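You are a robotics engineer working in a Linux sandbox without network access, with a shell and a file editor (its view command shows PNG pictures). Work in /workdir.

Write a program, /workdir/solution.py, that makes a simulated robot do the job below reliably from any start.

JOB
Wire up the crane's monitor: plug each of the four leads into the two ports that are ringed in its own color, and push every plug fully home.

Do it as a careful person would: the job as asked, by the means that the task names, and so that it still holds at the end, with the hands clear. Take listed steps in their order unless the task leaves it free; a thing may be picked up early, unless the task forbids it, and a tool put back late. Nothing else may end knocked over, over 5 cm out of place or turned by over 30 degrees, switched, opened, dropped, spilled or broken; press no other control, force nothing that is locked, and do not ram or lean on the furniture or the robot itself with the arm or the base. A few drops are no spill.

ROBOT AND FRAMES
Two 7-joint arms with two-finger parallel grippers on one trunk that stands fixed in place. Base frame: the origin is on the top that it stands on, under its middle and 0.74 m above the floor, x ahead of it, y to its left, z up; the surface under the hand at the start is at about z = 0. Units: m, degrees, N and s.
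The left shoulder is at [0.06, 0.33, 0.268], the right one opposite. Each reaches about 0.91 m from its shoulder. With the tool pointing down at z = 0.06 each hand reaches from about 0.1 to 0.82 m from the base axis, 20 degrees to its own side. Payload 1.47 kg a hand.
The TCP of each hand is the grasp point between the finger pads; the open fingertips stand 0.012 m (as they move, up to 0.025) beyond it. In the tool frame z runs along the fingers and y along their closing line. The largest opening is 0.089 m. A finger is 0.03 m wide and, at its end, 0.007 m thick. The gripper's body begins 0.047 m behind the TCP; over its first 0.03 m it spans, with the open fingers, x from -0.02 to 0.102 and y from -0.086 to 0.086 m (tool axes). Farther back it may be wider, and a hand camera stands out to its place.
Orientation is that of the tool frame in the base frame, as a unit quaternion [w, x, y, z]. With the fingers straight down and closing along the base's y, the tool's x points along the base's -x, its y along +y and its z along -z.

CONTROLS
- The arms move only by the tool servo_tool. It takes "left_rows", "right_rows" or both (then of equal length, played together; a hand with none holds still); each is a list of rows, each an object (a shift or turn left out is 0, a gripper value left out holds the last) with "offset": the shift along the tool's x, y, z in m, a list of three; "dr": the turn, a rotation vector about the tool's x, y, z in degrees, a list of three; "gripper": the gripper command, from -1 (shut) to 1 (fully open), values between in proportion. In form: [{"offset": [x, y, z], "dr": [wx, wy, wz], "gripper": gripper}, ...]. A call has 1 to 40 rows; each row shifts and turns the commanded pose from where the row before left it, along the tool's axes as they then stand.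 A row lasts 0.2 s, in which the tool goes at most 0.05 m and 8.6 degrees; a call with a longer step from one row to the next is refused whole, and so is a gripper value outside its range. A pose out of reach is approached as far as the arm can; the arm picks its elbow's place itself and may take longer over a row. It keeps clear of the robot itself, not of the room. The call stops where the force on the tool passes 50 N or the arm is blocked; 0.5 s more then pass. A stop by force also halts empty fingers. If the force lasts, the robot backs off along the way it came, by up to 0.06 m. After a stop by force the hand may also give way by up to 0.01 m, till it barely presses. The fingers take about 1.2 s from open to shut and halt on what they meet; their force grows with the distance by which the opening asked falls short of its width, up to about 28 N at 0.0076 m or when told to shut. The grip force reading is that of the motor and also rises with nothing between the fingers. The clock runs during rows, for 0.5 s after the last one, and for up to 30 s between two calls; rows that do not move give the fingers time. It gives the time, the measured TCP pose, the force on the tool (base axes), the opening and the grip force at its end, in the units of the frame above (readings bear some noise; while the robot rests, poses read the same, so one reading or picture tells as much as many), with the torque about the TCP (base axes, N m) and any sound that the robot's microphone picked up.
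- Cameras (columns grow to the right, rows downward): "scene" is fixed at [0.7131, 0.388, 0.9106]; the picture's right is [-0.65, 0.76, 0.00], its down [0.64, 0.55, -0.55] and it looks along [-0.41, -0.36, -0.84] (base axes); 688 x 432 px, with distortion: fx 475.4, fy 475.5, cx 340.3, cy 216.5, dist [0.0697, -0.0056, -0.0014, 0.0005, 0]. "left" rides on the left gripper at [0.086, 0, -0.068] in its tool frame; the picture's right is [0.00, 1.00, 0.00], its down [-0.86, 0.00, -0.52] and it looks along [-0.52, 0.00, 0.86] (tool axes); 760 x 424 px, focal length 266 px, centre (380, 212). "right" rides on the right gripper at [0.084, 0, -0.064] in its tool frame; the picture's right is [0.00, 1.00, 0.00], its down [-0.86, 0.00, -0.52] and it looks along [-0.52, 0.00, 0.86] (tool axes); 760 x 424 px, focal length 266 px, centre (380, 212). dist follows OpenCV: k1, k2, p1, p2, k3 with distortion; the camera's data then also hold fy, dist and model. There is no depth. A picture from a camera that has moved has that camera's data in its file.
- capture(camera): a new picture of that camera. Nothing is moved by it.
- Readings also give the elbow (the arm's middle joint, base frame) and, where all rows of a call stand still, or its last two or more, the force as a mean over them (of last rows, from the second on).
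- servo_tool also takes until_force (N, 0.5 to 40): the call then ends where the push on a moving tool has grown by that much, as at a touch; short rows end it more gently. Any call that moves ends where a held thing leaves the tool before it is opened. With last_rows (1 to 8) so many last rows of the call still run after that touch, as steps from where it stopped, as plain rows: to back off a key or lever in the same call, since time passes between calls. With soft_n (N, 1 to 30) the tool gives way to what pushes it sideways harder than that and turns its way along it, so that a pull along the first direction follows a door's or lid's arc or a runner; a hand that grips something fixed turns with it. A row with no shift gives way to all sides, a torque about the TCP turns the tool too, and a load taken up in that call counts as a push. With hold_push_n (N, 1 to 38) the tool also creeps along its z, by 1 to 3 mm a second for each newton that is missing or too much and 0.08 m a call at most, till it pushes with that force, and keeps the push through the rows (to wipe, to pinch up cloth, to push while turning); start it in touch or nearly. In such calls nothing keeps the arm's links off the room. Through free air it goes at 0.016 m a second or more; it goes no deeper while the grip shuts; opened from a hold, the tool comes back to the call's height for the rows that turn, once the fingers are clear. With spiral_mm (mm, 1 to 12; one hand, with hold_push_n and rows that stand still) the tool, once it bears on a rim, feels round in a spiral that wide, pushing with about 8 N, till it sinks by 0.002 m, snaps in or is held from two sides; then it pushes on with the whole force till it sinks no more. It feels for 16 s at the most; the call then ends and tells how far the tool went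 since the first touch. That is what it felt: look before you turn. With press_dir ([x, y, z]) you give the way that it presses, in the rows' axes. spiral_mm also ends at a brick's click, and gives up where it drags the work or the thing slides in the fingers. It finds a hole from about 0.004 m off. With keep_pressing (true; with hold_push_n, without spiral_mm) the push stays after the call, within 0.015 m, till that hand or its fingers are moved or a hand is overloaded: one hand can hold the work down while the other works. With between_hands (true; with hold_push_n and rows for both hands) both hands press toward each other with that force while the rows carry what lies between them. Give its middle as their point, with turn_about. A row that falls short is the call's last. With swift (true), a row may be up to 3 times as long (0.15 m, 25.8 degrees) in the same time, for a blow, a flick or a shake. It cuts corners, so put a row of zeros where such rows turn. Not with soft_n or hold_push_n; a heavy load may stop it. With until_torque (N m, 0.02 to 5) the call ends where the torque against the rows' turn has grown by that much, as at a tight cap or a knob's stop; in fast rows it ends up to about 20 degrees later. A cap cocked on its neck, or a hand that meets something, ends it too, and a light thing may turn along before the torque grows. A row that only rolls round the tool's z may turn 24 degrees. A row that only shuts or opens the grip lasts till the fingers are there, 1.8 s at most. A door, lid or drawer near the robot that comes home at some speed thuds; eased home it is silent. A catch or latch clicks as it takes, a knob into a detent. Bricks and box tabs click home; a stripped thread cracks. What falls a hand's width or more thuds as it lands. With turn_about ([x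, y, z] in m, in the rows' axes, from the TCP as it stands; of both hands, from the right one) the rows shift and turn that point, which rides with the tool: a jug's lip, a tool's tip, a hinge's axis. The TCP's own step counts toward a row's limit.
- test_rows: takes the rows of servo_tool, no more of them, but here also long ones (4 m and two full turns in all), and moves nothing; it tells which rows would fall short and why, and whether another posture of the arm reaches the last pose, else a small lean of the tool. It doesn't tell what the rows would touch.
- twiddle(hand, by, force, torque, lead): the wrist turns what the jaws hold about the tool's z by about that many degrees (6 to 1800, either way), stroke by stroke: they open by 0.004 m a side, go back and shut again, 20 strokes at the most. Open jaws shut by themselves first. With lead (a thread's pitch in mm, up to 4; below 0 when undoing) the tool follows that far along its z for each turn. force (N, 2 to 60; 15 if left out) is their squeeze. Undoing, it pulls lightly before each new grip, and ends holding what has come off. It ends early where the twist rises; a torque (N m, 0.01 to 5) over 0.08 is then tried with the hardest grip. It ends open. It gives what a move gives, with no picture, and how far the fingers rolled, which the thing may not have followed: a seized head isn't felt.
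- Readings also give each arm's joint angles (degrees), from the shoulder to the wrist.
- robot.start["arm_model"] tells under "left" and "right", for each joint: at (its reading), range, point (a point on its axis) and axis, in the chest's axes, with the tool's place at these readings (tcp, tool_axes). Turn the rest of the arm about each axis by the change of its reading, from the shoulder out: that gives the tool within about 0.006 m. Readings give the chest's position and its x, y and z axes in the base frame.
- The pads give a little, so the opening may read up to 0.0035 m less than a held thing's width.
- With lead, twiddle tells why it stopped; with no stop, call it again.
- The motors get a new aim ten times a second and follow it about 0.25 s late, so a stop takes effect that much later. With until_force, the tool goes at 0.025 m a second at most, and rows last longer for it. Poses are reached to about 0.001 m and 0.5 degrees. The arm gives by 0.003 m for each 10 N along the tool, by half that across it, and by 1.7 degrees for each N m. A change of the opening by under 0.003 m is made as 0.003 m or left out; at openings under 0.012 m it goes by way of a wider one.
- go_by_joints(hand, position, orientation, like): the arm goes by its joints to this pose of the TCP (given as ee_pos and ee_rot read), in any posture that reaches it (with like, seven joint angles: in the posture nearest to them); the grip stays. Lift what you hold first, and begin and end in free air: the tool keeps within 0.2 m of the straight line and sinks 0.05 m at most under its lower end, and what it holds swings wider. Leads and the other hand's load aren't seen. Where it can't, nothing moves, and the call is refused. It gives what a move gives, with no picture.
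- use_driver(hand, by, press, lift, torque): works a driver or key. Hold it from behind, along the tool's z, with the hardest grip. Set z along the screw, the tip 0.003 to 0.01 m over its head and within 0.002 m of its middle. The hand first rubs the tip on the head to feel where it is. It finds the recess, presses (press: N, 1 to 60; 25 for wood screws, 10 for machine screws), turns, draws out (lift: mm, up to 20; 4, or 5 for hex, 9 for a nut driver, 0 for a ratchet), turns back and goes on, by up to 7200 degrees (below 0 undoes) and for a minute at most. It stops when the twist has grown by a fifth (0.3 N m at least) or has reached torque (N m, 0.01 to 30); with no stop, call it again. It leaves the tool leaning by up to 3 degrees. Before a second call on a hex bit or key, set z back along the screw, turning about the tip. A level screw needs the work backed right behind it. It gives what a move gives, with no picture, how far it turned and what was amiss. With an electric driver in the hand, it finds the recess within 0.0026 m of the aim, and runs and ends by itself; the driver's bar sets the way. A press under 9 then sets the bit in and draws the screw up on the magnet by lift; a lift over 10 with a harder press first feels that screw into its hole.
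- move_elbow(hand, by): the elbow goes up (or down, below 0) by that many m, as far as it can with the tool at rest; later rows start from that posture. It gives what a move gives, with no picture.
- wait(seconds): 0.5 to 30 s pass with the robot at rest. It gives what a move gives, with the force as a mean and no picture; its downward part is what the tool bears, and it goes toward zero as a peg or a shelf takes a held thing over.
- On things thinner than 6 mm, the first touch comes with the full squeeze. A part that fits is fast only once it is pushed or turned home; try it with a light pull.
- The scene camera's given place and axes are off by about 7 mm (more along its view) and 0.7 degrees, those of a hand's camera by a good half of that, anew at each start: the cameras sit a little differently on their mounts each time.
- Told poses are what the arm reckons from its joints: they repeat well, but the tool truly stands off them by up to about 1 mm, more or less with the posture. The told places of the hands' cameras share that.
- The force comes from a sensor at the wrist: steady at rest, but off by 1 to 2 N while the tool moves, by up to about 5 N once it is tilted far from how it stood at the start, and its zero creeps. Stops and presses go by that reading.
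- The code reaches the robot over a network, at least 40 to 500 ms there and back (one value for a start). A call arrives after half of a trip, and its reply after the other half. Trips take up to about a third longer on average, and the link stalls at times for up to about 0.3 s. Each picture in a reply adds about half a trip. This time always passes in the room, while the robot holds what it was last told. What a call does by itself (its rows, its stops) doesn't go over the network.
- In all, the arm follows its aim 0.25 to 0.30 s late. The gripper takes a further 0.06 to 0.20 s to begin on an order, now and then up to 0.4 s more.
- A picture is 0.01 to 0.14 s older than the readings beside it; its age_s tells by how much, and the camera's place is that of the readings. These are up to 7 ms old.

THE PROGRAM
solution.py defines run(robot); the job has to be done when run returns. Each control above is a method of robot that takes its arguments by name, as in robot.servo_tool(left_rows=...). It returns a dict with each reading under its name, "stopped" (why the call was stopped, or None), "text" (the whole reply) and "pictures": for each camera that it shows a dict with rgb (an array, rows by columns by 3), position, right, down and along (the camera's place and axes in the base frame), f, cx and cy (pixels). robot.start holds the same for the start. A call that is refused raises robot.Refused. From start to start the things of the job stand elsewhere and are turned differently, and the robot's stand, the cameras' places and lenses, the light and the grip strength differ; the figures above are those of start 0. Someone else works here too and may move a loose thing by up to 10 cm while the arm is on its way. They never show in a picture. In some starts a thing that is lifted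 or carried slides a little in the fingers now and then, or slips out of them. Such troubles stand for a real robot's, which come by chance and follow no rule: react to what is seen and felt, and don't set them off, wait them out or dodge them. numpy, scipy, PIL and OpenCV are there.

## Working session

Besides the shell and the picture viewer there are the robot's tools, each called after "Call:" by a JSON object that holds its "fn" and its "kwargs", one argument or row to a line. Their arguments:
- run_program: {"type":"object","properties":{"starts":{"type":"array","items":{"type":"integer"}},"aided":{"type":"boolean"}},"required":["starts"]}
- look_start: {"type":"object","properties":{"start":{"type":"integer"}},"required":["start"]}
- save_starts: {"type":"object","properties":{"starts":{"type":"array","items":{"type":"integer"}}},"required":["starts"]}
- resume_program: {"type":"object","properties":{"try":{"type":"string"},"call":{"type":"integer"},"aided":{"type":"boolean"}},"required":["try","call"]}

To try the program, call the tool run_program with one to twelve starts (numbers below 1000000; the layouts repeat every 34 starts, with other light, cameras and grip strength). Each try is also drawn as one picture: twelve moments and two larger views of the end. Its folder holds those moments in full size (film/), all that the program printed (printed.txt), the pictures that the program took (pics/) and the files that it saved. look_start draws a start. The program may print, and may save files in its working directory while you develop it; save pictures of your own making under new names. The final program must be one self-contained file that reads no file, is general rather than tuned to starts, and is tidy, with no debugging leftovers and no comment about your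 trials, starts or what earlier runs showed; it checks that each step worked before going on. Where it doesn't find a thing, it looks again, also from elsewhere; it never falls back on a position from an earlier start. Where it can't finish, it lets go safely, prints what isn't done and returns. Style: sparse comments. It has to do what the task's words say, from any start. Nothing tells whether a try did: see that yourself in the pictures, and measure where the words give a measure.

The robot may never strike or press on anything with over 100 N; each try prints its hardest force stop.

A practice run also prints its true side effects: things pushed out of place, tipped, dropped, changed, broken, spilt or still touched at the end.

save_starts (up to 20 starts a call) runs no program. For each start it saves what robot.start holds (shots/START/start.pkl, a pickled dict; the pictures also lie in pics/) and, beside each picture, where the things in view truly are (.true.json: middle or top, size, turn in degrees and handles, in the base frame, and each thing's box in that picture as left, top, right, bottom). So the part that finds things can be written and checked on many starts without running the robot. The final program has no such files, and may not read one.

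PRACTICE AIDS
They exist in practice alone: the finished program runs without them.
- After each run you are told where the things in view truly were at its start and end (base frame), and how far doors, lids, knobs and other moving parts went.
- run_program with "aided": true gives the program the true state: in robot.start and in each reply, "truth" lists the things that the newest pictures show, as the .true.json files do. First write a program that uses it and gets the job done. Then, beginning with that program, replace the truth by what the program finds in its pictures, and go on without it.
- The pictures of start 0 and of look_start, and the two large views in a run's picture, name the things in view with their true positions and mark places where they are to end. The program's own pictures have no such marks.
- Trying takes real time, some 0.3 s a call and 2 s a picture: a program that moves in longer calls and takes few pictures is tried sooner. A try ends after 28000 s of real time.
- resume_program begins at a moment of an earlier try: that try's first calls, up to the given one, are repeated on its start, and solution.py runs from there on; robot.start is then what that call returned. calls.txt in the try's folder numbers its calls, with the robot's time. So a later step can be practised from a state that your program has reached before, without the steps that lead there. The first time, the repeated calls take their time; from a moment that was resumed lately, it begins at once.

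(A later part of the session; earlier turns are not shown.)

```bash
cd /workdir && sed -n 1,520p solution.py
```

```text
"""Plugs each of the four leads into the two ports that are ringed in its color."""
from contextlib import suppress
from dataclasses import dataclass, replace
from functools import cache, cached_property

import cv2
import numpy as np
from scipy.ndimage import map_coordinates
from scipy.optimize import least_squares
from scipy.spatial.transform import Rotation

UP = np.array([0.0, 0.0, 1.0])
COLORS = ("red", "yellow", "green", "blue")

# Sizes of the parts, in m.
BODY, BOOT, THICK, CORD = 0.028, 0.012, 0.012, 0.004
WIDTH = {"red": 0.012, "yellow": 0.012, "green": 0.012, "blue": 0.021}
PIN = {"red": 0.010, "yellow": 0.010, "green": 0.014, "blue": 0.009}
CORD_LENGTH = {"red": 0.48, "yellow": 0.36, "green": 0.36, "blue": 0.36}
RING, RING_STRETCH = 0.00975, {"red": 0.0, "yellow": 0.0, "green": 0.0, "blue": 0.004}
PORT_HEIGHT, DEVICE_HEIGHT = 0.045, 0.08

FULL_OPENING, SHOULDER = 0.089, (0.06, 0.33)
POSTURE = [46, -67, -39, 142, -36, 98, -157]
SAFE_HEIGHT, CARRY_HEIGHT = 0.125, 0.11
# Forces in N: the most to pull on a cord at first, and the pushes on a plug.
TUG, FIRM, HARD = 5, 17, 30
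STRIDE = 0.007


def heading(yaw, pitch=0.0):
    return np.array([np.cos(yaw) * np.cos(pitch), np.sin(yaw) * np.cos(pitch), np.sin(pitch)])


def frame(yaw, pitch=0.0, roll=0.0):
    """Axes forward, left, up; a positive pitch raises the forward axis."""
    return Rotation.from_euler("ZYX", [yaw, -pitch, roll]).as_matrix()


def hand_axes(yaw, pitch=0.0, roll=0.0):
    """Tool axes with the fingers down and the camera behind them, looking along yaw."""
    return frame(yaw, pitch, roll) * [-1, 1, -1]


def wrap(angle):
    return (angle + np.pi) % (2 * np.pi) - np.pi


def sample(image, pixels):
    spots = pixels.reshape(-1, 2).T[::-1]
    return map_coordinates(image, spots, order=1, mode="nearest").reshape(pixels.shape[:-1])


def lattice(*ranges):
    return np.stack(np.meshgrid(*ranges, indexing="ij"), -1).reshape(-1, len(ranges))


def finger_reach(opening):
    """How far the fingertips stand beyond the TCP."""
    return np.sqrt(0.055 ** 2 - (opening / 2 - 0.009) ** 2) - 0.03


def finger_boxes(opening):
    """Corners, in the tool frame, of boxes round each finger and its knuckle."""
    tip, half = finger_reach(opening), opening / 2
    boxes = []
    for side in (-1, 1):
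        for near, far in (((0.015, 0.0, 0.007, 0.0), (0.015, 0.0, 0.013, 0.038)),
                          ((0.017, 0.003, 0.018, 0.038), (0.018, 0.0, 0.035, 0.075))):
            boxes.append(np.vstack([lattice([-x, x], side * (half + np.array([inner, outer])), [tip - back])
                                    for x, inner, outer, back in (near, far)]))
    return boxes


class View:
    """A hand camera's picture, placed by the told pose and that camera's mount error."""

    def __init__(self, picture, arm):
        self.rgb, self.arm = picture["rgb"], arm
        self.f, self.centre = picture["f"], np.array([picture["cx"], picture["cy"]])
        axes = np.array([picture["right"], picture["down"], picture["along"]]).T
        self.told = np.array(picture["position"]), Rotation.from_matrix(axes).as_matrix()
        self.hand = arm.pos, arm.axes, arm.width
        self.place(arm.mount)

    def place(self, mount):
        self.pos = self.told[0] + self.told[1] @ mount[:3]
        self.axes = self.told[1] @ Rotation.from_rotvec(mount[3:]).as_matrix()

    def project(self, points):
        local = (points - self.pos) @ self.axes
        return self.centre + self.f * local[..., :2] / np.maximum(local[..., 2:], 1e-4)

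    def rays(self, pixels):
        flat = (pixels - self.centre) / self.f
        return np.concatenate([flat, np.ones_like(flat[..., :1])], -1) @ self.axes.T

    def on_plane(self, pixels, point, normal):
        rays = self.rays(np.asarray(pixels, float))
        return self.pos + rays * ((point - self.pos) @ normal / (rays @ normal))[..., None]

    def shows(self, pixels, margin=2):
        size = np.array(self.rgb.shape[1::-1])
        return np.all((pixels >= margin) & (pixels <= size - 1 - margin), axis=-1)

    @cached_property
    def tints(self):
        """Per color, a log ratio of channels with the tone curve undone: alike in sun and shade."""
        smooth = cv2.GaussianBlur(self.rgb.astype(np.float32), (0, 0), 0.8)
        white = max(np.percentile(cv2.GaussianBlur(smooth.max(2), (0, 0), 1.5), 99.99), 190)
        r, g, b = cv2.split(np.log((smooth + 12) / (np.maximum(white - smooth, 0) + 10)).astype(np.float32))
        return {"red": r - np.maximum(g, b), "yellow": np.minimum(r, g) - b,
                "green": g - np.maximum(r, b), "blue": b - (r + g) / 2}

    @cached_property
    def paints(self):
        """Per color, about 0 on the bare top and 1 or more on a lead of that color."""
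        smooth = cv2.GaussianBlur(self.rgb, (0, 0), 0.8)
        lit = smooth[..., 1] > 0.55 * smooth[..., 1].max()
        paints = {"green": (self.tints["green"] - 0.05) / 0.6, "blue": (self.tints["blue"] - 0.3) / 0.8}
        for color, weak, full in (("red", 1, 0.7), ("yellow", 2, 0.4)):
            level, tint = smooth[..., weak][lit] // 6, self.tints[color][lit]
            common = np.flatnonzero(np.bincount(level, minlength=1) > 3000)
            base = 0.55
            if len(common):
                wood = np.maximum.accumulate([np.percentile(tint[level == k], 75) for k in common])
                base = np.interp(smooth[..., weak], np.r_[common[0] * 6 - 30, common * 6 + 3],
                                 np.r_[np.clip(wood[0], 0.4, 0.7), wood])
            paints[color] = (self.tints[color] - base) / full
        paints["red"] = np.minimum(paints["red"], 3 * (self.tints["red"] - self.tints["yellow"]))
        return {color: np.maximum(paint, 0).astype(np.float32) for color, paint in paints.items()}

    @cached_property
    def fat_paints(self):
        return {color: cv2.dilate(paint, np.ones((3, 3), np.uint8)) for color, paint in self.paints.items()}

    @cached_property
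    def fingers(self):
        """Mask of what the hand's own fingers hide."""
        pos, axes, opening = self.hand
        mask = np.zeros(self.rgb.shape[:2], np.uint8)
        for corners in finger_boxes(opening):
            outline = cv2.convexHull(self.project(pos + corners @ axes.T).round().astype(np.int32))
            cv2.fillConvexPoly(mask, outline, 1)
        return cv2.dilate(mask, np.ones((5, 5), np.uint8)).astype(np.float32)

    def sees(self, pixels):
        return self.shows(pixels) & (sample(self.fingers, pixels) < 0.5)


class Arm:
    """One arm; aim is the pose that it was last told, ports are the ports as its camera places them."""

    def __init__(self, robot, name):
        self.robot, self.name = robot, name
        self.side = 1 if name == "left" else -1
        self.mount = np.zeros(6)
        self.ports = []
        self.shut = False
        self.heard = {"snap": 0, "pop": 0}
        self.read(robot.start)
        self.aim = self.pos, self.axes

    def read(self, reply):
        w, x, y, z = reply[self.name + "_ee_rot"]
        self.pos = np.array(reply[self.name + "_ee_pos"])
        self.axes = Rotation.from_quat([x, y, z, w]).as_matrix()
        self.force = np.array(reply[self.name + "_contact_force"])
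        self.width = reply[self.name + "_gripper_width"]
        self.joints = np.array(reply[self.name + "_joint angles"])
        self.stopped = reply["stopped"]
        for sound in self.heard:
            self.heard[sound] += any("heard" in line and sound in line for line in reply["text"].splitlines())

    @property
    def yaw(self):
        return np.arctan2(-self.axes[1, 0], -self.axes[0, 0])

    @property
    def holding(self):
        return self.shut and self.width > 0.0015

    def rows(self, pos, axes, step):
        start, now = self.aim
        turn = Rotation.from_matrix(now.T @ axes).as_rotvec()
        count = int(np.ceil(np.clip(max(np.linalg.norm(pos - start) / step, np.linalg.norm(turn) / 0.13), 1, 38)))
        rows = []
        for _ in range(count):
            rows.append({"offset": (now.T @ (pos - start) / count).tolist(),
                         "dr": np.degrees(turn / count).tolist()})
            now = now @ Rotation.from_rotvec(turn / count).as_matrix()
        return rows

    def play(self, rows, opening=None, **options):
        if opening is not None:
            rows[0]["gripper"] = min(2 * opening / FULL_OPENING - 1, 1)
            self.shut = opening == 0
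        self.read(self.robot.servo_tool(**{self.name + "_rows": rows}, **options))
        if self.stopped:
            self.aim = self.pos, self.axes

    def move(self, pos, axes=None, step=0.035, **options):
        """Goes straight to a pose and tells whether it got there."""
        pos = np.array(pos, float)
        axes = self.aim[1] if axes is None else axes
        self.play(self.rows(pos, axes, step) + [{}, {}], **options)
        if not self.stopped and np.linalg.norm(self.pos - pos) > 0.002:
            self.play([{}] * 3)
        turned = Rotation.from_matrix(self.axes.T @ axes).magnitude()
        there = not self.stopped and np.linalg.norm(self.pos - pos) < 0.005 and turned < 0.04
        self.aim = (pos, axes) if there else (self.pos, self.axes)
        return there

    def press(self, pos, axes):
        """Aims at a pose close by, whether or not the hand can follow."""
        rows, self.aim = self.rows(pos, axes, 0.003), (pos, axes)
        self.play(rows + [{}, {}])

    def travel(self, pos, yaw=0.0, pitch=0.0, height=SAFE_HEIGHT, opening=None, **options):
        """Goes to a pose by way of a height that clears the plugs and devices."""
        if self.pos[2] < height - 0.005 and not self.move([*self.aim[0][:2], height], **options):
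            return False
        over = np.array([*pos[:2], max(pos[2], height)])
        if abs(yaw - self.yaw) > 2.5:
            self.move((self.aim[0] + over) / 2, hand_axes((yaw + self.yaw) / 2), **options)
        there = self.move(over, hand_axes(yaw, pitch), opening=opening, **options)
        return there and (pos[2] >= height or self.move(pos, **options))

    def park(self):
        """Goes out of the other arm's way, and back to the usual posture if the arm has wound up in another."""
        home = np.array([0.3, self.side * 0.42, 0.28])
        if np.linalg.norm(self.aim[0] - home) < 0.01:
            return
        if not self.travel(home, opening=FULL_OPENING):
            self.move([*self.pos[:2], home[2]])
        if np.abs(self.joints - POSTURE).max() > 25 and self.pos[2] > 0.18:
            with suppress(self.robot.Refused):
                self.read(self.robot.go_by_joints(hand=self.name, position=home.tolist(),
                                                  orientation=[0, 0, 1, 0], like=POSTURE))
                self.aim = self.pos, self.axes

    def reaches(self, point, yaw):
        """Whether the arm, and above all its last joint, allows the hand upright at that place."""
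        out = point[0] - SHOULDER[0], self.side * point[1] - SHOULDER[1]
        return (0.19 < np.hypot(*out) < 0.68 and self.side * point[1] > -0.2 and point[0] > 0.13
                and np.arctan2(out[1], out[0]) - 0.8 < self.side * yaw < 2.7)

    def grip(self, opening):
        self.play([{}], opening)

    def take(self, width):
        """Closes gently down to that width, and squeezes only if nothing wider is in the way."""
        openings = np.arange(width, self.width, 0.004)[::-1]
        self.play([{"gripper": 2 * opening / FULL_OPENING - 1} for opening in openings] + [{}])
        if self.width < width + 0.0015:
            self.grip(0)

    def let_go(self):
        """Lowers what the hand holds onto whatever is below, and opens."""
        self.move([*self.pos[:2], 0.022], hand_axes(self.yaw), step=0.003, until_force=4)
        self.press(self.pos + UP * 0.001, self.aim[1])
        self.grip(self.width + 0.016)

    def look(self):
        return View(self.robot.capture(camera=self.name)["pictures"][self.name], self)

    def own(self, port):
        return next((own for own in self.ports
                     if own.color == port.color and np.linalg.norm(own.pos - port.pos) < 0.025), None)

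    def serves(self, port):
        return self.own(port) is not None and self.reaches(port.pos - port.inward * 0.04, port.yaw)


# The camera's place and a line of sight clear of the fingers, in the tool frame.
CAMERA, SIGHT = np.array([0.086, 0, -0.068]), np.array([-0.616, 0, 0.788])
# Yaw, pitch and roll (degrees) and distance of the looks at the rings.
RING_VIEWS = ((0, 25, 0, 0.19), (30, 15, 0, 0.19), (-15, 0, 0, 0.21), (10, 25, 15, 0.22), (-20, 20, 0, 0.18),
              (25, 0, 0, 0.21), (0, 28, -12, 0.18), (30, 20, 0, 0.2), (0, 0, 0, 0.2))


@dataclass(eq=False)
class Port:
    color: str
    pos: np.ndarray
    yaw: float = 0.0
    seen: int = 0

    @property
    def inward(self):
        return heading(self.yaw)


def find_rings(view):
    """Gives (color, middle pixel, pixels along the middle of the band) for each whole ring."""
    rings = []
    for color, tint in view.tints.items():
        for least in (0.7, 0.5, 0.95, 0.35, 1.25):
            mask = (tint > least).astype(np.uint8)
            outlines, tree = cv2.findContours(mask, cv2.RETR_CCOMP, cv2.CHAIN_APPROX_NONE)
            for i, hole in enumerate(outlines):
                if tree[0, i, 3] < 0 or len(hole) < 14:
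                    continue
                outer = outlines[tree[0, i, 3]]
                area = cv2.contourArea(outer)
                middle, size, tilt = cv2.fitEllipse(outer)
                middle = np.array(middle)
                if (not 0.2 < cv2.contourArea(hole) / area < 0.7
                        or abs(np.pi * size[0] * size[1] / 4 / area - 1) > 0.06
                        or any(np.linalg.norm(middle - ring[1]) < 8 for ring in rings)):
                    continue
                band = ring_band(view, tint, middle, size, np.radians(tilt))
                if len(band) >= 26 and ring_color(view, middle, band) == color:
                    rings.append((color, middle, band))
    return rings


def ring_color(view, middle, band):
    """The band's color if hue and tint agree on it and it stands out from the dark face round it, else None."""
    on, around = (np.float32([sample(view.rgb[..., k], pixels).mean() for k in range(3)])
                  for pixels in (band, middle + 1.45 * (band - middle)))
    hue, saturation, brightness = cv2.cvtColor(on[None, None], cv2.COLOR_RGB2HSV).ravel()
    # Yellow is the only one of the colors that burns out to white.
    color = COLORS[np.searchsorted([22, 88, 168, 300], hue) % 4] if saturation > 0.17 else "yellow"
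    strongest = max(COLORS, key=lambda name: sample(view.tints[name], band).mean())
    return color if color == strongest and brightness > around.max() else None


def ring_band(view, tint, middle, size, tilt):
    angles = np.linspace(0, 2 * np.pi, 32, endpoint=False)
    spokes = np.stack([np.cos(angles) * size[0], np.sin(angles) * size[1]], -1) / 2 @ frame(tilt)[:2, :2].T
    reach = np.linspace(0.4, 1.25, 86)
    band = []
    for spoke, profile in zip(spokes, sample(tint, middle + spokes[:, None] * reach[:, None])):
        peak = 20 + np.argmax(profile[20:60])
        faint = np.flatnonzero(profile < (profile[peak] + profile.min()) / 2)
        inner, outer = faint[faint < peak], faint[faint > peak]
        if len(inner) and len(outer) and view.shows(middle + spoke * 1.15):
            band.append(middle + spoke * (reach[inner[-1]] + reach[outer[0]]) / 2)
    return np.array(band)


def note_rings(view, ports, sightings):
    for color, middle, band in find_rings(view):
        pos = view.on_plane(middle, PORT_HEIGHT * UP, UP)
        scale = np.ptp(band, axis=0).max() / view.f * np.linalg.norm(pos - view.pos) / (2 * RING)
        if (pos - view.pos) @ view.axes[:, 2] < 0.05 or not 0.5 < scale < 3.5:
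            continue
        port = next((p for p in ports if p.color == color and np.linalg.norm(p.pos - pos) < 0.05), None)
        if not port:
            ports.append(port := Port(color, pos))
        port.seen += 1
        sightings.append((view, port, band))


def best_seen(ports):
    """The ports seen most often: one for each place, and two for each color at the most."""
    kept = []
    for port in sorted(ports, key=lambda port: -port.seen):
        if (sum(other.color == port.color for other in kept) < 2
                and all(np.linalg.norm(other.pos - port.pos) > 0.03 for other in kept)):
            kept.append(port)
    return kept


def adjust(arm, ports, sightings):
    """Fits the camera's mount and the ports' poses to all the rings seen; gives the typical miss."""
    views = list({id(s[0]): s[0] for s in sightings}.values())

    def misses(x):
        for view in views:
            view.place(x[:6])
        poses = x[6:].reshape(-1, 4)
        out = [x[:3] / 0.03, x[3:6] / 0.05, poses[:, 3] / 0.5]
        for view, port, band in sightings:
            pose = poses[ports.index(port)]
            inward = heading(pose[3])
            flat = view.on_plane(band, pose[:3], inward) - pose[:3]
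            across = np.maximum(np.abs(flat @ np.cross(UP, inward)) - RING_STRETCH[port.color], 0)
            out.append((np.hypot(across, flat[:, 2]) - RING) * view.f / np.linalg.norm(pose[:3] - view.pos))
        return np.concatenate(out)

    def middle_misses(x):
        for view in views:
            view.place(x[:6])
        poses = x[6:].reshape(-1, 4)
        out = [x[:3] / 0.01, x[3:6] / 0.02, poses[:, 3], (poses[:, 2] - PORT_HEIGHT) / 0.02]
        out += [view.project(poses[ports.index(port), :3]) - band.mean(0) for view, port, band in sightings]
        return np.concatenate(out)

    x = np.concatenate([arm.mount] + [[*p.pos, p.yaw] for p in ports])
    x = least_squares(middle_misses, x, loss="soft_l1", x_scale=0.001, max_nfev=40).x
    fit = least_squares(misses, x, loss="soft_l1", f_scale=0.4, x_scale=0.001, max_nfev=25)
    arm.mount = fit.x[:6]
    for port, pose in zip(ports, fit.x[6:].reshape(-1, 4)):
        port.pos, port.yaw = pose[:3], pose[3]
    return np.median(np.abs(fit.fun))


def level(arm):
    """The rings fix the camera's height least well; the ports' height over the top does it better."""
    error = np.median([port.pos[2] for port in arm.ports]) - PORT_HEIGHT
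    if abs(error) < 0.004:
        arm.mount[:3] += error * np.array([0, -0.52, 0.86])
        for port in arm.ports:
            port.pos = port.pos - error * UP


def learn_ports(arm, ports, sightings, shift):
    """Looks at the ports on the arm's side from many angles, which also calibrates its camera."""
    for x, y in ((0.34, 0.3), (0.34, 0.05), (0.28, 0.15), (0.42, 0.3), (0.42, 0.05)):
        arm.travel([x, arm.side * (y + shift), 0.19 if x < 0.4 else 0.27], pitch=0.35)
        note_rings(arm.look(), ports, sightings)
        across = [arm.side * port.pos[1] for port in ports if arm.side * port.pos[1] > -0.15]
        if y < 0.1 and len(across) >= 3:
            break
    if not across:
        return
    front = np.median([port.pos[0] for port in ports])
    stations = np.linspace(min(across) + 0.03, max(across) - 0.02, len(RING_VIEWS)) + shift
    for y, (yaw, pitch, roll, distance) in zip(stations, RING_VIEWS):
        axes = hand_axes(*np.radians([arm.side * yaw, pitch, arm.side * roll]))
        pos = [front, arm.side * y, PORT_HEIGHT] - axes @ (CAMERA + distance * SIGHT)
        arm.move([min(pos[0], front - 0.05), pos[1], max(pos[2], 0.11)], axes)
        note_rings(arm.look(), ports, sightings)
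    arm.ports = best_seen([port for port in ports if port.seen >= 3 and abs(port.pos[0] - front) < 0.06])
    if arm.ports:
        adjust(arm, arm.ports, [sighting for sighting in sightings if sighting[1] in arm.ports])
        level(arm)


@dataclass(eq=False)
class Plug:
    """pos is the middle of the body's front face; support is 0 for a plug known only by its cord."""
    color: str
    pos: np.ndarray
    yaw: float
    pitch: float = 0.0
    roll: float = 0.0
    support: float = 0.0
    cord: np.ndarray = None

    @property
    def axes(self):
        return frame(self.yaw, self.pitch, self.roll)

    @property
    def middle(self):
        return self.at(-BODY / 2)

    def world(self, points):
        return self.pos + np.asarray(points) @ self.axes.T

    def at(self, along):
        return self.world([along, 0, 0])

    def place(self, back):
        """Point and yaw of the plug, or of its cord, so far behind the body's front."""
        if back < BODY + BOOT:
            return self.at(-back), self.yaw
        k = round((back - BODY - BOOT) / STRIDE)
        x, y, _ = self.cord[k - 2] - self.cord[k + 2]
        return self.cord[k], np.arctan2(y, x)

    def shifted(self, by):
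        """Moved along its own axes and turned about the middle of its body."""
        moved = replace(self, yaw=self.yaw + by[3], pitch=self.pitch + by[4], roll=self.roll + by[5])
        moved.pos = self.middle + self.axes @ by[:3] + moved.axes[:, 0] * BODY / 2
        return moved


def barrel(*hoops):
    angles = np.linspace(0, 2 * np.pi, 24, endpoint=False)
    return np.array([[along, radius * np.cos(a), radius * np.sin(a)] for along, radius in hoops for a in angles])


def body_points(color):
    if WIDTH[color] == THICK:
        return barrel((0, THICK / 2), (-BODY, THICK / 2))
    edge = 0.0015
    ball = np.array([d / np.linalg.norm(d) for d in lattice(*[[-1, 0, 1]] * 3) if d.any()]) * edge
    corners = lattice(*[[-1, 1]] * 3) * (np.array([BODY, WIDTH[color], THICK]) / 2 - edge)
    return (corners[:, None] + ball).reshape(-1, 3) - [BODY / 2, 0, 0]


SHAPES = {color: body_points(color) for color in COLORS}
TAIL = barrel((-BODY, 0.0042), (-BODY - BOOT - 0.01, 0.003))


def outline(view, plug):
    """Points of the body that lie on its silhouette, with their outward normals in the picture."""
    shape = SHAPES[plug.color]
    pixels = view.project(plug.world(shape))
    hull = cv2.convexHull(pixels.astype(np.float32), returnPoints=False).ravel()
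    hull = np.append(hull, hull[0])
    sides = np.diff(pixels[hull], axis=0)
    run = np.r_[0, np.cumsum(np.linalg.norm(sides, axis=1))]
    stops = (np.arange(72) + 0.5) / 72 * run[-1]
    points = np.stack([np.interp(stops, run, shape[hull, k]) for k in range(3)], -1)
    sides = sides[np.searchsorted(run, stops) - 1]
    normals = sides[:, ::-1] * [1, -1] / np.linalg.norm(sides, axis=1, keepdims=True)
    spots = view.project(plug.world(points))
    normals *= np.sign(np.sum(normals * (spots - pixels.mean(0))))
    tail = cv2.convexHull(view.project(plug.world(TAIL)).astype(np.float32))
    free = np.array([cv2.pointPolygonTest(tail, tuple(spot), True) < -0.5 for spot in spots + normals])
    free &= view.sees(spots + 1.5 * normals) & view.sees(spots - 1.5 * normals)
    return points[free], spots[free], normals[free]


def edges(view, plug, reach):
    """Where the plug's color ends, sought up to reach (m) from its expected silhouette."""
    points, spots, normals = outline(view, plug)
    limit = np.clip(reach * view.f / np.linalg.norm(plug.pos - view.pos), 2, 25)
    steps = np.arange(-limit - 2, limit + 2.01, 0.25)
    paint = sample(view.paints[plug.color], spots[:, None] + normals[:, None] * steps[:, None])
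    inner, outer = paint[:, :-16], paint[:, 16:]
    drop = (paint[:, 4:-12] - paint[:, 12:-4]) * np.clip(1.5 - 1.5 * outer / np.maximum(inner, 1), 0, 1)
    best = np.argmax(drop * np.exp(-0.5 * (steps[8:-8] / limit) ** 2), axis=1)
    found = drop[np.arange(len(best)), best] > 0.15
    return points[found], (spots + normals * steps[8:-8][best, None])[found], normals[found], len(points)
```

```bash
cd /workdir && sed -n 520,860p solution.py
```

```text
    return points[found], (spots + normals * steps[8:-8][best, None])[found], normals[found], len(points)


def fit_plug(start, views, slack, reaches=(0.004, 0.002, 0.001)):
    """Fits the silhouette; slack is the doubt in along, side, up (m) and yaw, pitch, roll (rad)."""
    slack = np.array(slack, float)
    x = np.zeros(6)

    def misses(x):
        plug = start.shifted(x * slack)
        return np.concatenate([np.sum((view.project(plug.world(points)) - spots) * normals, axis=1)
                               for view, (points, spots, normals, _) in zip(views, found)])

    for reach in reaches:
        found = [edges(view, start.shifted(x * slack), reach) for view in views]
        for _ in range(4):
            miss = misses(x)
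            slope = np.stack([misses(x + step) - miss for step in np.eye(6) * 0.01], -1) / 0.01
            weight = 0.3 / (1 + (miss / (reach * 700)) ** 2)
            x -= np.linalg.solve(slope.T * weight @ slope + np.eye(6), slope.T * weight @ miss + x)
    plug = start.shifted(x * slack)
    plug.support = np.sum(np.abs(misses(x)) < 1.3) / max(sum(f[3] for f in found), 50 * len(views))
    return plug


def plug_pattern(color):
    """Places on the top round a plug (along, side), with the weight that its color has there."""
    half = WIDTH[color] / 2
    parts = [(lattice(np.linspace(-0.026, -0.002, 7), np.linspace(-1, 1, 5) * (half - 0.002)), 1.0),
             (lattice(np.linspace(-0.05, -0.031, 6), [0.0]), 0.3),
             (lattice([0.005, 0.008], np.linspace(-half, half, 5)), -0.5),
             (lattice(np.linspace(-0.028, 0, 6), [-half - 0.005, half + 0.005]), -0.5),
             (lattice([-0.036, -0.042], [-0.0075, 0.0075]), -0.4)]
    return np.vstack([p for p, _ in parts]), np.concatenate([np.full(len(p), w / len(p)) for p, w in parts])


def find_plugs(view, color, middle, size, hidden):
    """The plugs of one color that lie within size (m, in x and y) of middle; hidden masks pixels."""
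    xs, ys = (np.arange(m - s - 0.05, m + s + 0.05, 0.001) for m, s in zip(middle, size))
    pixels = view.project(lattice(xs, ys, [THICK / 2]))
    paint = np.minimum(sample(view.paints[color] * (1 - hidden), pixels), 1) * view.sees(pixels)
    paint = paint.reshape(len(xs), len(ys)).astype(np.float32)
    paint = cv2.morphologyEx(paint, cv2.MORPH_CLOSE, cv2.getStructuringElement(cv2.MORPH_ELLIPSE, (9, 9)))
    cells = 50 + 2 * np.argwhere(cv2.blur(paint, (9, 9))[50:-50:2, 50:-50:2] > 0.6)
    if not len(cells):
        return []
    places, weights = plug_pattern(color)
    yaws = np.radians(np.arange(-180, 180, 10))
    scores = np.stack([sample(paint.T, cells[:, None] + 1000 * (places + [BODY / 2, 0]) @ frame(yaw)[:2, :2].T)
                       @ weights for yaw in yaws], -1)
    spots = np.stack([xs[cells[:, 0]], ys[cells[:, 1]], np.full(len(cells), THICK / 2)], -1)
    plugs = []
    for _ in range(5):
        cell, turn = np.unravel_index(np.argmax(scores), scores.shape)
        if scores[cell, turn] < 0.75:
            break
        guesses = [Plug(color, spots[cell] + heading(yaws[turn]) * BODY / 2, yaws[turn])]
        if WIDTH[color] > THICK:
            guesses.append(replace(guesses[0], pos=guesses[0].pos + UP * (WIDTH[color] - THICK) / 2, roll=np.pi / 2))
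        fits = [fit_plug(guess, [view], (0.005, 0.005, 0.0003, 0.2, 0.005, 0.005)) for guess in guesses]
        best = max(fits, key=lambda fit: fit.support - 0.15 * abs(fit.roll))
        sure = best.support > max(0.55, 1.5 - scores[cell, turn])
        scores[np.linalg.norm(spots - spots[cell], axis=1) < 0.008] = 0
        if sure:
            plugs.append(best)
            along, side, _ = ((spots - best.pos) @ frame(best.yaw)).T
            scores[(along > -BODY - 0.014) & (along < 0.008) & (np.abs(side) < WIDTH[color] / 2 + 0.003)] = 0
    return [plug for plug in plugs if np.all(np.abs(plug.middle[:2] - middle) < np.array(size) - 0.002)]


class Bench:
    """The row of devices, and which of its ports hold a plug."""

    def __init__(self, ports):
        self.ports = sorted(ports, key=lambda port: port.pos[1])
        self.filled = []
        self.front = min(port.pos[0] for port in ports)
        self.span = self.ports[0].pos[1] - 0.055, self.ports[-1].pos[1] + 0.055

    def free_ports(self, color):
        return [port for port in self.ports if port.color == color and port not in self.filled]

    def seated(self):
        return [Plug(port.color, port.pos, port.yaw) for port in self.filled]

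    def covers(self, port, point):
        """From 0 to 1, how much a plug in this port and its cord would hinder a grasp at the point."""
        twin = next((other for other in self.ports if other.color == port.color and other is not port), port)
        arc = np.linspace(0, np.pi / 2, 16)
        back = np.r_[0.0, 0.02, BODY + BOOT + 0.17 * np.sin(arc)]
        across = np.r_[0.0, 0.0, (twin.pos[1] - port.pos[1]) / 2 * (1 - np.cos(arc))]
        distance = np.hypot(port.pos[0] - back - point[0], port.pos[1] + across - point[1])
        return np.max(np.clip((0.058 - distance) / 0.028, 0, 1) * np.interp(back, [0.08, 0.2], [1, 0.35]))

    def hidden(self, view):
        """Mask of the devices and of the plugs that sit in them."""
        blocks = [lattice(self.front + np.linspace(-0.002, 0.09, 4), np.linspace(*self.span, 40),
                          [0.02, DEVICE_HEIGHT])]
        blocks += [plug.world(SHAPES[plug.color] * [1.2, 1.3, 1.3]) for plug in self.seated()]
        mask = np.zeros(view.rgb.shape[:2], np.uint8)
        for points in blocks:
            points = points[(points - view.pos) @ view.axes[:, 2] > 0.02]
            if len(points) > 2:
                cv2.fillConvexPoly(mask, cv2.convexHull(view.project(points).round().astype(np.int32)), 1)
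        return mask

    def room(self, point, yaw, opening):
        """The least gap to the devices and their plugs for a hand that comes down on the top there."""
        tcp = np.array([*point[:2], finger_reach(opening)])
        x, y, z = (tcp + hand_points(opening) @ hand_axes(yaw).T).T
        beside = np.maximum(self.span[0] - y, y - self.span[1])
        gap = min(np.max([self.front - x, beside, z - DEVICE_HEIGHT], axis=0).min(),
                  np.maximum(self.front + 0.04 - x, beside).min())
        for port in self.filled:
            ahead = np.maximum(port.pos[0] - BODY - BOOT - 0.01 - x, 0)
            aside = np.maximum(np.abs(y - port.pos[1]) - WIDTH[port.color] / 2, 0)
            gap = min(gap, np.hypot(ahead, aside)[z < port.pos[2] + THICK].min() - 0.002)
        return gap


@cache
def hand_points(opening):
    """Points on the fingers, the gripper's body and the camera, in the tool frame."""
    blend = lattice(*[np.linspace(0, 1, 4)] * 3)
    weights = np.stack([np.prod(np.where(corner, blend, 1 - blend), axis=1)
                        for corner in lattice(*[[0, 1]] * 3)[:, [1, 2, 0]]], -1)
    parts = [weights @ corners for corners in finger_boxes(opening)]
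    parts.append(lattice([-0.02, 0.02], np.array([-1, 1]) * (opening / 2 + 0.042), [-0.047, -0.077]))
    parts.append(lattice([0.06, 0.105], [-0.025, 0.025], [-0.047, -0.077]))
    return np.vstack(parts)


def follow(views, bench, plug):
    """Points STRIDE apart along the plug's cord, as far as it can be made out (a beam search)."""
    paints = [np.where(bench.hidden(view) + view.fingers > 0, np.nan, np.minimum(view.fat_paints[plug.color], 1))
              for view in views]
    start, yaw, length = plug.at(-BODY - BOOT), plug.yaw + np.pi, CORD_LENGTH[plug.color] + BODY + BOOT + 0.01
    turns, climbs = lattice(np.linspace(-0.45, 0.45, 7), [-0.003, 0, 0.003]).T
    paths = (start + lattice([0], [-0.003, 0, 0.003], np.arange(-0.01, 0.021, 0.005)) @ frame(yaw).T)[:, None]
    yaws, scores = np.full(len(paths), yaw), -40 * np.linalg.norm(paths[:, 0] - start, axis=1)
    best, top = paths[np.argmax(scores)], 0
    while paths.shape[1] * STRIDE < length and scores.max() > top - 2:
        yaws = (yaws[:, None] + turns).ravel()
        ends = np.repeat(paths[:, -1], len(turns), axis=0)
        ends += np.c_[STRIDE * np.cos(yaws), STRIDE * np.sin(yaws), np.tile(climbs, len(paths))]
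        ends[:, 2] = np.clip(ends[:, 2], CORD / 2, 0.07)
        seen, weights = np.zeros(len(ends)), np.full(len(ends), 0.05)
        for view, paint in zip(views, paints):
            pixels = view.project(ends)
            here = sample(paint, pixels)
            weight = view.shows(pixels) * ~np.isnan(here) * np.exp(-np.sum((ends - view.pos) ** 2, axis=1) / 0.08)
            seen += weight * (np.nan_to_num(here) - 0.5)
            weights += weight
        scores = (scores[:, None] - turns ** 2 - 20 * np.abs(climbs)).ravel() + (seen - 0.01) / weights - ends[:, 2]
        order = np.argsort(-scores)
        cells = np.round(np.c_[ends / 0.002, yaws / 0.3][order])
        keep = order[np.sort(np.unique(cells, axis=0, return_index=True)[1])[:120]]
        paths = np.concatenate([paths[keep // len(turns)], ends[keep, None]], axis=1)
        yaws, scores = yaws[keep], scores[keep]
        if scores[0] > top:
            best, top = paths[0], scores[0]
    return best


def far_end(views, bench, plug):
    """The lead's other plug as its cord suggests it, or None."""
    cord = follow(views, bench, plug)[::-1][round((BODY + BOOT) / STRIDE):]
    if len(cord) * STRIDE < 0.12:
        return None
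    x, y, _ = cord[0] - cord[2]
    yaw = np.arctan2(y, x)
    return Plug(plug.color, cord[0] + heading(yaw) * (BODY + BOOT), yaw, cord=cord)


def litter(views, bench, lines, middle, size):
    """Per color, the places near middle that all pictures show covered by that lead, and those on its lines."""
    heights = CORD / 2 + np.array([0, 0.012, 0.024, 0.036])
    places = lattice(*(np.arange(m - size, m + size, 0.002) for m in middle[:2]), heights)
    places = places[places[:, 0] < bench.front - 0.004]
    covered, seen = np.ones((len(COLORS), len(places)), bool), np.zeros(len(places))
    for view in views:
        pixels = view.project(places)
        sees = view.sees(pixels) & (sample(bench.hidden(view), pixels) < 0.5)
        for k, color in enumerate(COLORS):
            covered[k, sees] &= sample(view.fat_paints[color], pixels[sees]) > 0.6
        seen += sees
    hanging = {port.color for port in bench.filled}
    lying = (places[:, 2] < CORD) & (seen > 0)
    found = {color: places[covered[k] & (lying | (seen > 1) & (color in hanging))] for k, color in enumerate(COLORS)}
    for color, line in lines:
        found[color] = np.vstack([found[color], *np.linspace(line[:-1], line[1:], 7, endpoint=False)])
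    return found


def strangers(places, plug):
    """The covered places that the plug and the start of its cord do not account for."""
    along, side, up = ((places[plug.color] - plug.pos) @ frame(plug.yaw)).T
    own = (along < 0.015) & (along > -BODY - BOOT) & (np.abs(side) < WIDTH[plug.color] / 2 + 0.008) & (up < 0.014)
    off = np.linalg.norm(places[plug.color][:, None, :2] - plug.cord[:26, :2], axis=-1)
    own |= np.any(off < 0.011, axis=1)
    return np.vstack([places[color][~own] if color == plug.color else places[color] for color in COLORS])


def in_the_way(points, point, yaw, opening, length=0.034):
    """How many of the points lie where the fingers come down and shut."""
    along, side, _ = ((points - point) @ frame(yaw)).T
    return np.sum((np.abs(along) < length / 2) & (np.abs(side) < opening / 2 + 0.009))


@dataclass
class Grasp:
    """back is how far behind the body's front the pads' middle lies, turn the hand's yaw off the plug's."""
    back: float
    turn: float
    opening: float
    cost: float

    @property
    def on_body(self):
        return self.back < BODY + BOOT

    @property
    def ready(self):
        """Whether a plug so held can go into a port."""
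        return 0.017 < self.back < 0.027 and abs(self.turn) < 1

    def pose(self, plug):
        point, yaw = plug.place(self.back)
        return point, wrap(yaw + self.turn)


# How far behind the body's front the pads may take hold, and how much that is shunned.
BODY_HOLDS = [(0.021, 0), (0.0235, 0.4), (0.026, 1.5), (0.012, 10), (0.032, 10), (0.005, 12)]
CORD_HOLDS = [(0.061 + 0.014 * k, 14 + 1.8 * k) for k in range(10)]


def best_grasp(arm, plug, bench, points=np.zeros((0, 3)), failed=()):
    """The grasp that keeps best clear of the devices and the other leads, unlike those that failed here."""
    failed = [grasp for hand, other, grasp in failed
              if hand is arm and other.color == plug.color and np.linalg.norm(other.pos - plug.pos) < 0.012]
    holds = [hold for hold in CORD_HOLDS if hold[0] < BODY + BOOT + (len(plug.cord) - 4) * STRIDE]
    options = []
    for back, cost in holds + (BODY_HOLDS if plug.support else []):
        point, along = plug.place(back)
        width = WIDTH[plug.color] if back < BODY + BOOT else 0.012
        for skew, flip, margin in lattice([0, -0.17, 0.17, -0.35, 0.35], [0, 1], [0.02, 0.012]):
            turn = skew + flip * np.pi
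            yaw, opening = wrap(along + turn), round(width + margin + 0.03 * abs(skew), 3)
            if arm.reaches(point, yaw) and bench.room(point, yaw, opening) > 0.003:
                crowd = in_the_way(points, point, yaw, opening) * (1 if back < BODY + BOOT else 3)
                again = sum(abs(grasp.back - back) < 0.01 and abs(grasp.turn - turn) < 1 for grasp in failed)
                again += sum(grasp.back == back and grasp.turn == turn for grasp in failed)
                options.append(Grasp(back, turn, opening, cost + 6 * abs(skew) + 11 * flip + 60 * (0.02 - margin)
                                     + 0.1 * abs(yaw) + min(crowd / 2, 15 + crowd / 8) + 4 * again))
    return min(options, key=lambda grasp: grasp.cost, default=None)


def best_order(hinders):
    """For each plug, the least total hindrance if it goes first; hinders[i, k] is what i, once in, costs k."""
    @cache
    def least(left):
        return min((starting(left, first) for first in left), default=0.0)

    def starting(left, first):
        rest = tuple(k for k in left if k != first)
        return sum(hinders[first, k] for k in rest) + least(rest)

    everyone = tuple(range(len(hinders)))
    return [starting(everyone, first) for first in everyone]


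def held_offset(arm, color, guess):
    """Where the held plug's front lies from the TCP (forward, left, up), or None if it is not seen there."""
    view = arm.look()
    view.fingers[:] = 0
    hand = arm.axes * [-1, 1, -1]
    start = Plug(color, arm.pos + hand @ guess, arm.yaw, np.arcsin(hand[2, 0]))
    plug = fit_plug(start, [view], (0.004, 0.003, 0.0001, 0.005, 0.002, 0.002))
    return (plug.pos - arm.pos) @ hand if plug.support > 0.3 else None


def push(arm, yaw, zero, limit, end):
    """Pushes along yaw in short steps that give way sideways, until the force is limit (N) or the TCP at end."""
    axes, snaps = frame(yaw), arm.heard["snap"]
    for _ in range(16):
        force = (arm.force - zero) @ axes
        if arm.heard["snap"] > snaps:
            limit = min(limit, FIRM)
        if -force[0] >= limit or (arm.pos - end) @ axes[:, 0] > 0:
            break
        step = np.clip(0.0006 * (limit + force[0]), 0.001, 0.003), *np.clip(0.00022 * force[1:], -0.002, 0.002)
        arm.press(arm.aim[0] + axes @ step, hand_axes(yaw))


def push_home(arm, yaw, zero, limit, end):
    """Pushes, then eases off to a few newtons; pushes again if easing off drew the plug back."""
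    for _ in range(4):
        push(arm, yaw, zero, limit, end)
        deepest = arm.pos
        arm.press(deepest + heading(yaw) * 0.003, hand_axes(yaw))
        if (deepest - arm.pos) @ heading(yaw) < 0.0008:
            break


def seat(arm, port, home):
    """Pushes the held plug in from just before the port; tells whether it was heard or seen to go in.

    home is where the TCP should be at the end."""
    def depth():
        return pin + (arm.pos - home) @ port.inward

    pin, snaps, zero = PIN[port.color], arm.heard["snap"], arm.force
    end = home + port.inward * 0.005
    arm.move(home - port.inward * (pin - 0.004), step=0.001, until_force=3)
    push(arm, port.yaw, zero, 13, end)
    if arm.heard["snap"] == snaps and depth() < 0.0024:
        arm.press(arm.pos, hand_axes(port.yaw))
        arm.play([{}] * 3, hold_push_n=12, spiral_mm=7, press_dir=[-1, 0, 0])
        arm.aim = arm.pos, arm.axes
        arm.press(arm.pos, hand_axes(port.yaw))
    push_home(arm, port.yaw, zero, FIRM if arm.heard["snap"] > snaps else HARD, end)
    if arm.heard["snap"] > snaps:
        return True
    out = standing_out(arm, port) if depth() > pin - 0.005 else None
    return out is not None and out < 0.003


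def standing_out(arm, port):
    """How far the plug between the fingers stands out of its port, or None if there is none."""
    view = arm.look()
    view.fingers[:] = 0
    fits = [fit_plug(Plug(port.color, port.pos - port.inward * out, port.yaw), [view],
                     (0.003, 0.001, 0.0002, 0.03, 0.01, 0.01), (0.003, 0.0015, 0.001)) for out in (0.001, 0.006)]
    best = max(fits, key=lambda fit: fit.support)
    return (port.pos - best.pos) @ port.inward if best.support > 0.4 else None


def make_sure(arm, port, spot, pushed):
    """With the hand at spot round a plug in its port, pushes it home; gives "home", "empty" or "doubtful"."""
    opening, limit = WIDTH[port.color] + 0.014, FIRM
    for _ in range(4):
```

```bash
cd /workdir && sed -n 860,1170p solution.py
```

```text
    for _ in range(4):
        if not pushed:
            zero = arm.force
            arm.grip(0)
            if arm.width < WIDTH[port.color] / 2:
                arm.grip(opening)
                return "empty"
            pushed = abs(arm.width - WIDTH[port.color]) < 0.003
            if pushed:
                push_home(arm, port.yaw, zero, limit, spot + port.inward * 0.006)
        arm.grip(opening)
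        out = standing_out(arm, port)
        if pushed and ((out or 0) < 0.006 if limit == HARD else out is not None and out < 0.003):
            return "home"
        arm.move(spot - port.inward * (out or 0), hand_axes(port.yaw), step=0.003, until_force=4)
        pushed, limit = False, HARD
    return "doubtful"


class Job:
    def __init__(self, robot):
        self.arms = [Arm(robot, "left"), Arm(robot, "right")]
        self.bench = None
        self.views = []
        self.lines = []
        self.failed = []
        self.cleared = []
        self.snags = []
        self.slips = []
        self.seats = {}
        self.sure = []

    def use(self, arm):
        for other in self.arms:
            if other is not arm:
                other.park()

    def find_ports(self):
        notes = {arm: ([], []) for arm in self.arms}
        for shift in (0, 0.05, -0.05):
            for arm in self.arms:
                self.use(arm)
                learn_ports(arm, *notes[arm], shift)
            ports = best_seen([port for arm in self.arms for port in arm.ports])
            if len(ports) == 2 * len(COLORS) and all(any(arm.serves(port) for arm in self.arms) for port in ports):
                break
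        if ports:
            self.bench = Bench(ports)

    def scan(self, back, stations, height):
        """Takes pictures along the row of devices; gives the plugs that they show, with a rank."""
        bench, found = self.bench, []
        for y in stations[::-1] if self.arms[0].pos[2] < self.arms[1].pos[2] else stations:
            arm = self.arms[int(y < 0.03)]
            self.use(arm)
            arm.travel([bench.front - back, y, height], pitch=-0.26, opening=FULL_OPENING)
            view = arm.look()
            self.views.append(view)
            middle = [bench.front - back - 0.06, view.pos[1]]
            for color in COLORS:
                if bench.free_ports(color):
                    found += [(plug.support - abs(plug.pos[1] - middle[1]), plug)
                              for plug in find_plugs(view, color, middle, [0.17, 0.22], bench.hidden(view))]
        return found

    def survey(self):
        """The loose plugs; where some are missing it looks again from other places, then goes by their cords."""
        bench, found, self.views = self.bench, [], []
        low, high = bench.span
        for back, stations, height in ((0.1, np.linspace(low + 0.03, high, 4), 0.18),
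                                       (0.06, np.linspace(low - 0.08, high + 0.1, 6), 0.2),
                                       (0.17, np.linspace(low - 0.03, high + 0.06, 5), 0.16)):
            found += self.scan(back, stations, height)
            plugs = []
            for _, plug in sorted(found, key=lambda pair: -pair[0]):
                same = [other for other in plugs if other.color == plug.color]
                if (len(same) < len(bench.free_ports(plug.color))
                        and all(np.linalg.norm(plug.middle - other.middle) > 0.011 for other in same)):
                    plugs.append(plug)
            if len(plugs) + len(bench.filled) == len(bench.ports):
                break
        plugs = [replace(plug, cord=follow(self.views, bench, plug)) for plug in plugs]
        traced = plugs + [replace(plug, cord=follow(self.views, bench, plug)) for plug in bench.seated()]
        cords = {plug.color: plug.cord for plug in sorted(traced, key=lambda plug: len(plug.cord))}
        pins = [(plug.color, np.linspace(plug.pos, plug.at(PIN[plug.color]), 4)) for plug in plugs]
        self.lines = [*cords.items(), *pins]
        plugs = [plug for plug in plugs if any(best_grasp(arm, plug, bench) for arm in self.arms)]
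        for color in COLORS:
            known = [plug for plug in plugs + bench.seated() if plug.color == color]
            if len(known) == 1 and bench.free_ports(color) and (other := far_end(self.views, bench, known[0])):
                plugs.append(other)
        return plugs

    def port_for(self, plug, plugs):
        ports = self.bench.free_ports(plug.color)
        pair = sorted((other for other in plugs if other.color == plug.color), key=lambda other: other.pos[1])
        if len(pair) == len(ports):
            return ports[pair.index(plug)]
        return min(ports, key=lambda port: abs(port.pos[1] - plug.pos[1]))

    def choose(self, plugs):
        """The arm, plug, port and grasp that come next, and whether the plug is only to be laid aside."""
        bench, options = self.bench, {}
        ports = [self.port_for(plug, plugs) for plug in plugs]
        hinders = np.array([[bench.covers(port, plug.at(-0.021)) for plug in plugs] for port in ports])
        for i, (plug, port, hindrance) in enumerate(zip(plugs, ports, best_order(hinders))):
            points = strangers(litter(self.views, bench, self.lines, plug.middle, 0.2), plug)
            ways = [(grasp.cost + 10 * max(0.05 - arm.side * port.pos[1], 0) + 12 * (not arm.serves(port)), arm, grasp)
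                    for arm in self.arms if (grasp := best_grasp(arm, plug, bench, points, self.failed))]
            if ways:
                _, arm, grasp = min(ways, key=lambda way: way[0])
                crosses = any(other.color == plug.color
                              and (other.pos[1] - plug.pos[1]) * (other.pos[1] - port.pos[1]) < 0 for other in plugs)
                cost = (grasp.cost - best_grasp(arm, plug, bench).cost + 12 * hindrance + 3 * crosses
                        + 5 * abs(port.pos[1] - plug.pos[1]) + 10 * (bench.front - plug.pos[0])
                        + len(bench.free_ports(plug.color)) + 8 * (not plug.support))
                options[i] = cost, (arm, plug, port, grasp)
        if not options:
            return None
        first = min(options, key=lambda i: options[i][0])
        for i, (_, way) in options.items():
            if i != first and hinders[first, i] > 0.75 and way[3].cost < 13 and self.cleared.count(ports[i]) < 2:
                self.cleared.append(ports[i])
                return *way, True
        return *options[first][1], False

    def approach(self, arm, plug, grasp):
        """Hovers over a plug and plans the grasp anew from there; gives plug and grasp, or None if it is gone."""
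        for _ in range(2):
            point, yaw = grasp.pose(plug)
            if not arm.travel([*point[:2], SAFE_HEIGHT], yaw, opening=grasp.opening):
                return None
            views = self.views + [arm.look()]
            near = find_plugs(views[-1], plug.color, plug.middle[:2], [0.025, 0.025], self.bench.hidden(views[-1]))
            if near and plug.support:
                plug = min(near, key=lambda other: np.linalg.norm(other.pos - plug.pos))
            elif grasp.on_body:
                return None
            else:
                plug = replace(plug, support=0)
            plug.cord = follow(views, self.bench, plug)
            points = strangers(litter(views, self.bench, self.lines, plug.middle, 0.2), plug)
            grasp = best_grasp(arm, plug, self.bench, points, self.failed)
            if not grasp:
                return None
            point, yaw = grasp.pose(plug)
            if abs(wrap(yaw - arm.yaw)) < 0.4 and np.linalg.norm((point - arm.pos)[:2]) < 0.03:
                break
        return plug, grasp

    def pick(self, arm, plug, grasp):
        """Comes down on a plug or its cord and shuts; tells whether the hand holds what was meant."""
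        def lower(height, **options):
            point, yaw = grasp.pose(plug)
            return arm.move([*point[:2], height], hand_axes(yaw), **options)

        point, yaw = grasp.pose(plug)
        level = finger_reach(grasp.opening) + max(point[2] - 0.015, 0)
        if not arm.travel([*point[:2], SAFE_HEIGHT], yaw, opening=grasp.opening):
            return False
        if grasp.on_body:
            if not lower(0.048, until_force=7):
                return False
            seen = fit_plug(plug, [arm.look()], (0.003, 0.003, 0.0003, 0.1, 0.005, 0.005))
            if seen.support > 0.55:
                plug = seen
            elif grasp.ready:
                return False
        if lower(level + 0.008, until_force=6):
            lower(level - 0.006, step=0.0012, until_force=3)
        if arm.pos[2] - level > 0.007:
            return False
        width = WIDTH[plug.color] if grasp.on_body and abs(plug.roll) < 1 else THICK
        rise = 0.0006 + finger_reach(width) - finger_reach(grasp.opening)
        arm.press(arm.pos + UP * max(rise, 0.001), hand_axes(grasp.pose(plug)[1]))
        arm.take(width)
        held = arm.holding and (arm.width > width - 0.003 if grasp.on_body else arm.width < 2 * CORD)
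        if not held:
            arm.grip(grasp.opening)
        return held

    def draw_out(self, arm, plug):
        """Lifts the hand a little, and draws the plug from under any that sits above it."""
        above = any(np.linalg.norm((plug.pos - port.pos)[:2] + [BODY, 0]) < 0.055 for port in self.bench.filled)
        arm.move(arm.aim[0] + [-0.03 * above, 0, 0.014], until_force=TUG)

    def lay_down(self, arm, plug, port, grasp):
        """Lays the held lead on a clear place near its port, with the plug facing the devices if the wrist allows."""
        bench, start, turn = self.bench, arm.pos, np.pi * (abs(grasp.turn) > 1)
        points = strangers(litter(self.views, bench, self.lines, [bench.front - 0.14, start[1]], 0.24), plug)[::3]
        anchors = [other.at(-BODY - BOOT - 0.02) for other in bench.seated() if other.color == plug.color]
        slack = CORD_LENGTH[plug.color] - grasp.back - 0.03
        options = []
        for x, shift in lattice(bench.front - np.array([0.11, 0.135, 0.16, 0.185]), np.arange(-0.16, 0.161, 0.02)):
            middle = np.array([x, start[1] + shift, 0])
            for left in (0, -0.4, 0.4, -0.8, 0.8, -1.3, 1.3):
                spot, yaw = middle - heading(left) * min(grasp.back - BODY / 2, 0.11), wrap(left + turn)
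                if arm.reaches(spot, yaw) and bench.room(spot, yaw, 0.045) > 0.01:
                    cost = (in_the_way(points, middle, left, 0.055, 0.07) + 20 * abs(left) + 2 * abs(yaw - arm.yaw)
                            + 100 * np.linalg.norm((spot - start)[:2]) + 60 * abs(middle[1] - port.pos[1])
                            + 40 * sum(bench.covers(other, middle) for other in bench.ports if other is not port)
                            + 2000 * sum(max(np.linalg.norm(spot - anchor) - slack, 0) for anchor in anchors)
                            + 15 * all(not (hand.serves(port) and hand.reaches(middle, left)) for hand in self.arms))
                    options.append((cost, spot, yaw))
        if options:
            _, spot, yaw = min(options, key=lambda option: option[0])
            arm.travel([*spot[:2], CARRY_HEIGHT], yaw, height=CARRY_HEIGHT, until_force=TUG)
        arm.let_go()

    def insert(self, arm, plug, port, grasp):
        """Carries the held plug to the port and pushes it in; tells whether it went in."""
        own, pin = arm.own(port), PIN[plug.color]
        offset = held_offset(arm, plug.color, [grasp.back, 0, THICK / 2 - arm.pos[2]])
        self.draw_out(arm, plug)
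        if offset is None or offset[2] < -0.023 or abs(arm.width - WIDTH[plug.color]) > 0.002:
            return False
        home = own.pos - frame(own.yaw) @ offset
        if not arm.travel(home - own.inward * (pin + 0.028) + UP * 0.005, own.yaw, height=CARRY_HEIGHT,
                          until_force=min(1 + self.snags.count(port), 3) * TUG):
            self.snags.append(port)
            return False
        now = held_offset(arm, plug.color, offset) if arm.width > WIDTH[plug.color] - 0.002 else None
        # Shade can make a plug seem to have slid, so the bound widens with each slip at this port.
        if now is None or abs(now[0] - offset[0]) > (1 + self.slips.count(port)) * 0.0025 or now[0] < 0.015:
            self.slips.append(port)
            return False
        home = own.pos - frame(own.yaw) @ (offset + now) / 2
        if not arm.move(home - own.inward * (pin + 0.005), until_force=8):
            return False
        if seat(arm, own, home):
            return True
        arm.move(arm.pos - own.inward * 0.03, step=0.004)
        return False

    def handle(self, arm, plug, port, grasp, aside):
        """Picks up one plug and puts it into its port, or else where it can be taken better."""
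        self.use(arm)
        planned = self.approach(arm, plug, grasp)
        plug, grasp = planned or (plug, grasp)
        self.sure = []
        if not (planned and self.pick(arm, plug, grasp)):
            self.failed.append((arm, plug, grasp))
            return
        if aside or not (grasp.ready and arm.serves(port) and abs(plug.roll) < 1):
            self.draw_out(arm, plug)
        elif self.insert(arm, plug, port, grasp):
            self.bench.filled.append(port)
            self.seats[port] = arm, np.array([arm.own(port).pos[0] - 0.021, *arm.pos[1:]])
            self.check(port, pushed=True)
            return
        self.failed.append((arm, plug, grasp))
        if arm.holding:
            self.lay_down(arm, plug, port, grasp)

    def check(self, port, pushed):
        arm, spot = self.seats[port]
        state = make_sure(arm, arm.own(port), spot, pushed)
        if state == "home":
            self.sure.append(port)
        elif state == "empty":
            self.bench.filled.remove(port)

    def go_over(self):
        """Pushes each plug once more, since a tug on a cord can draw one out."""
        for port in self.bench.ports:
            if port in self.bench.filled and port not in self.sure:
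                arm, spot = self.seats[port]
                self.use(arm)
                if (arm.travel([*spot[:2], CARRY_HEIGHT], arm.own(port).yaw, height=CARRY_HEIGHT,
                               opening=WIDTH[port.color] + 0.014) and arm.move(spot, until_force=4)):
                    self.check(port, pushed=False)

    def wire_up(self):
        idle = 0
        for _ in range(45):
            pops = [arm.heard["pop"] for arm in self.arms]
            plugs = self.survey() if len(self.bench.filled) < len(self.bench.ports) else []
            choice = self.choose(plugs)
            idle = 0 if choice else idle + 1
            if choice:
                self.handle(*choice)
            if not choice or pops != [arm.heard["pop"] for arm in self.arms]:
                self.go_over()
            if len(self.sure) == len(self.bench.ports) or idle == 3:
                break

    def finish(self):
        for arm in self.arms:
            if arm.holding:
                arm.let_go()
            arm.park()
        for color in COLORS:
            home = sum(port.color == color for port in self.sure)
            if home < 2:
                print(f"Not done: only {home} of the {color} lead's two plugs are known to be home.")


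def run(robot):
    job = Job(robot)
    try:
        job.find_ports()
        if job.bench:
            job.wire_up()
    except (robot.Refused, ValueError, cv2.error) as error:
        print("Stopped early:", error)
    job.finish()
```

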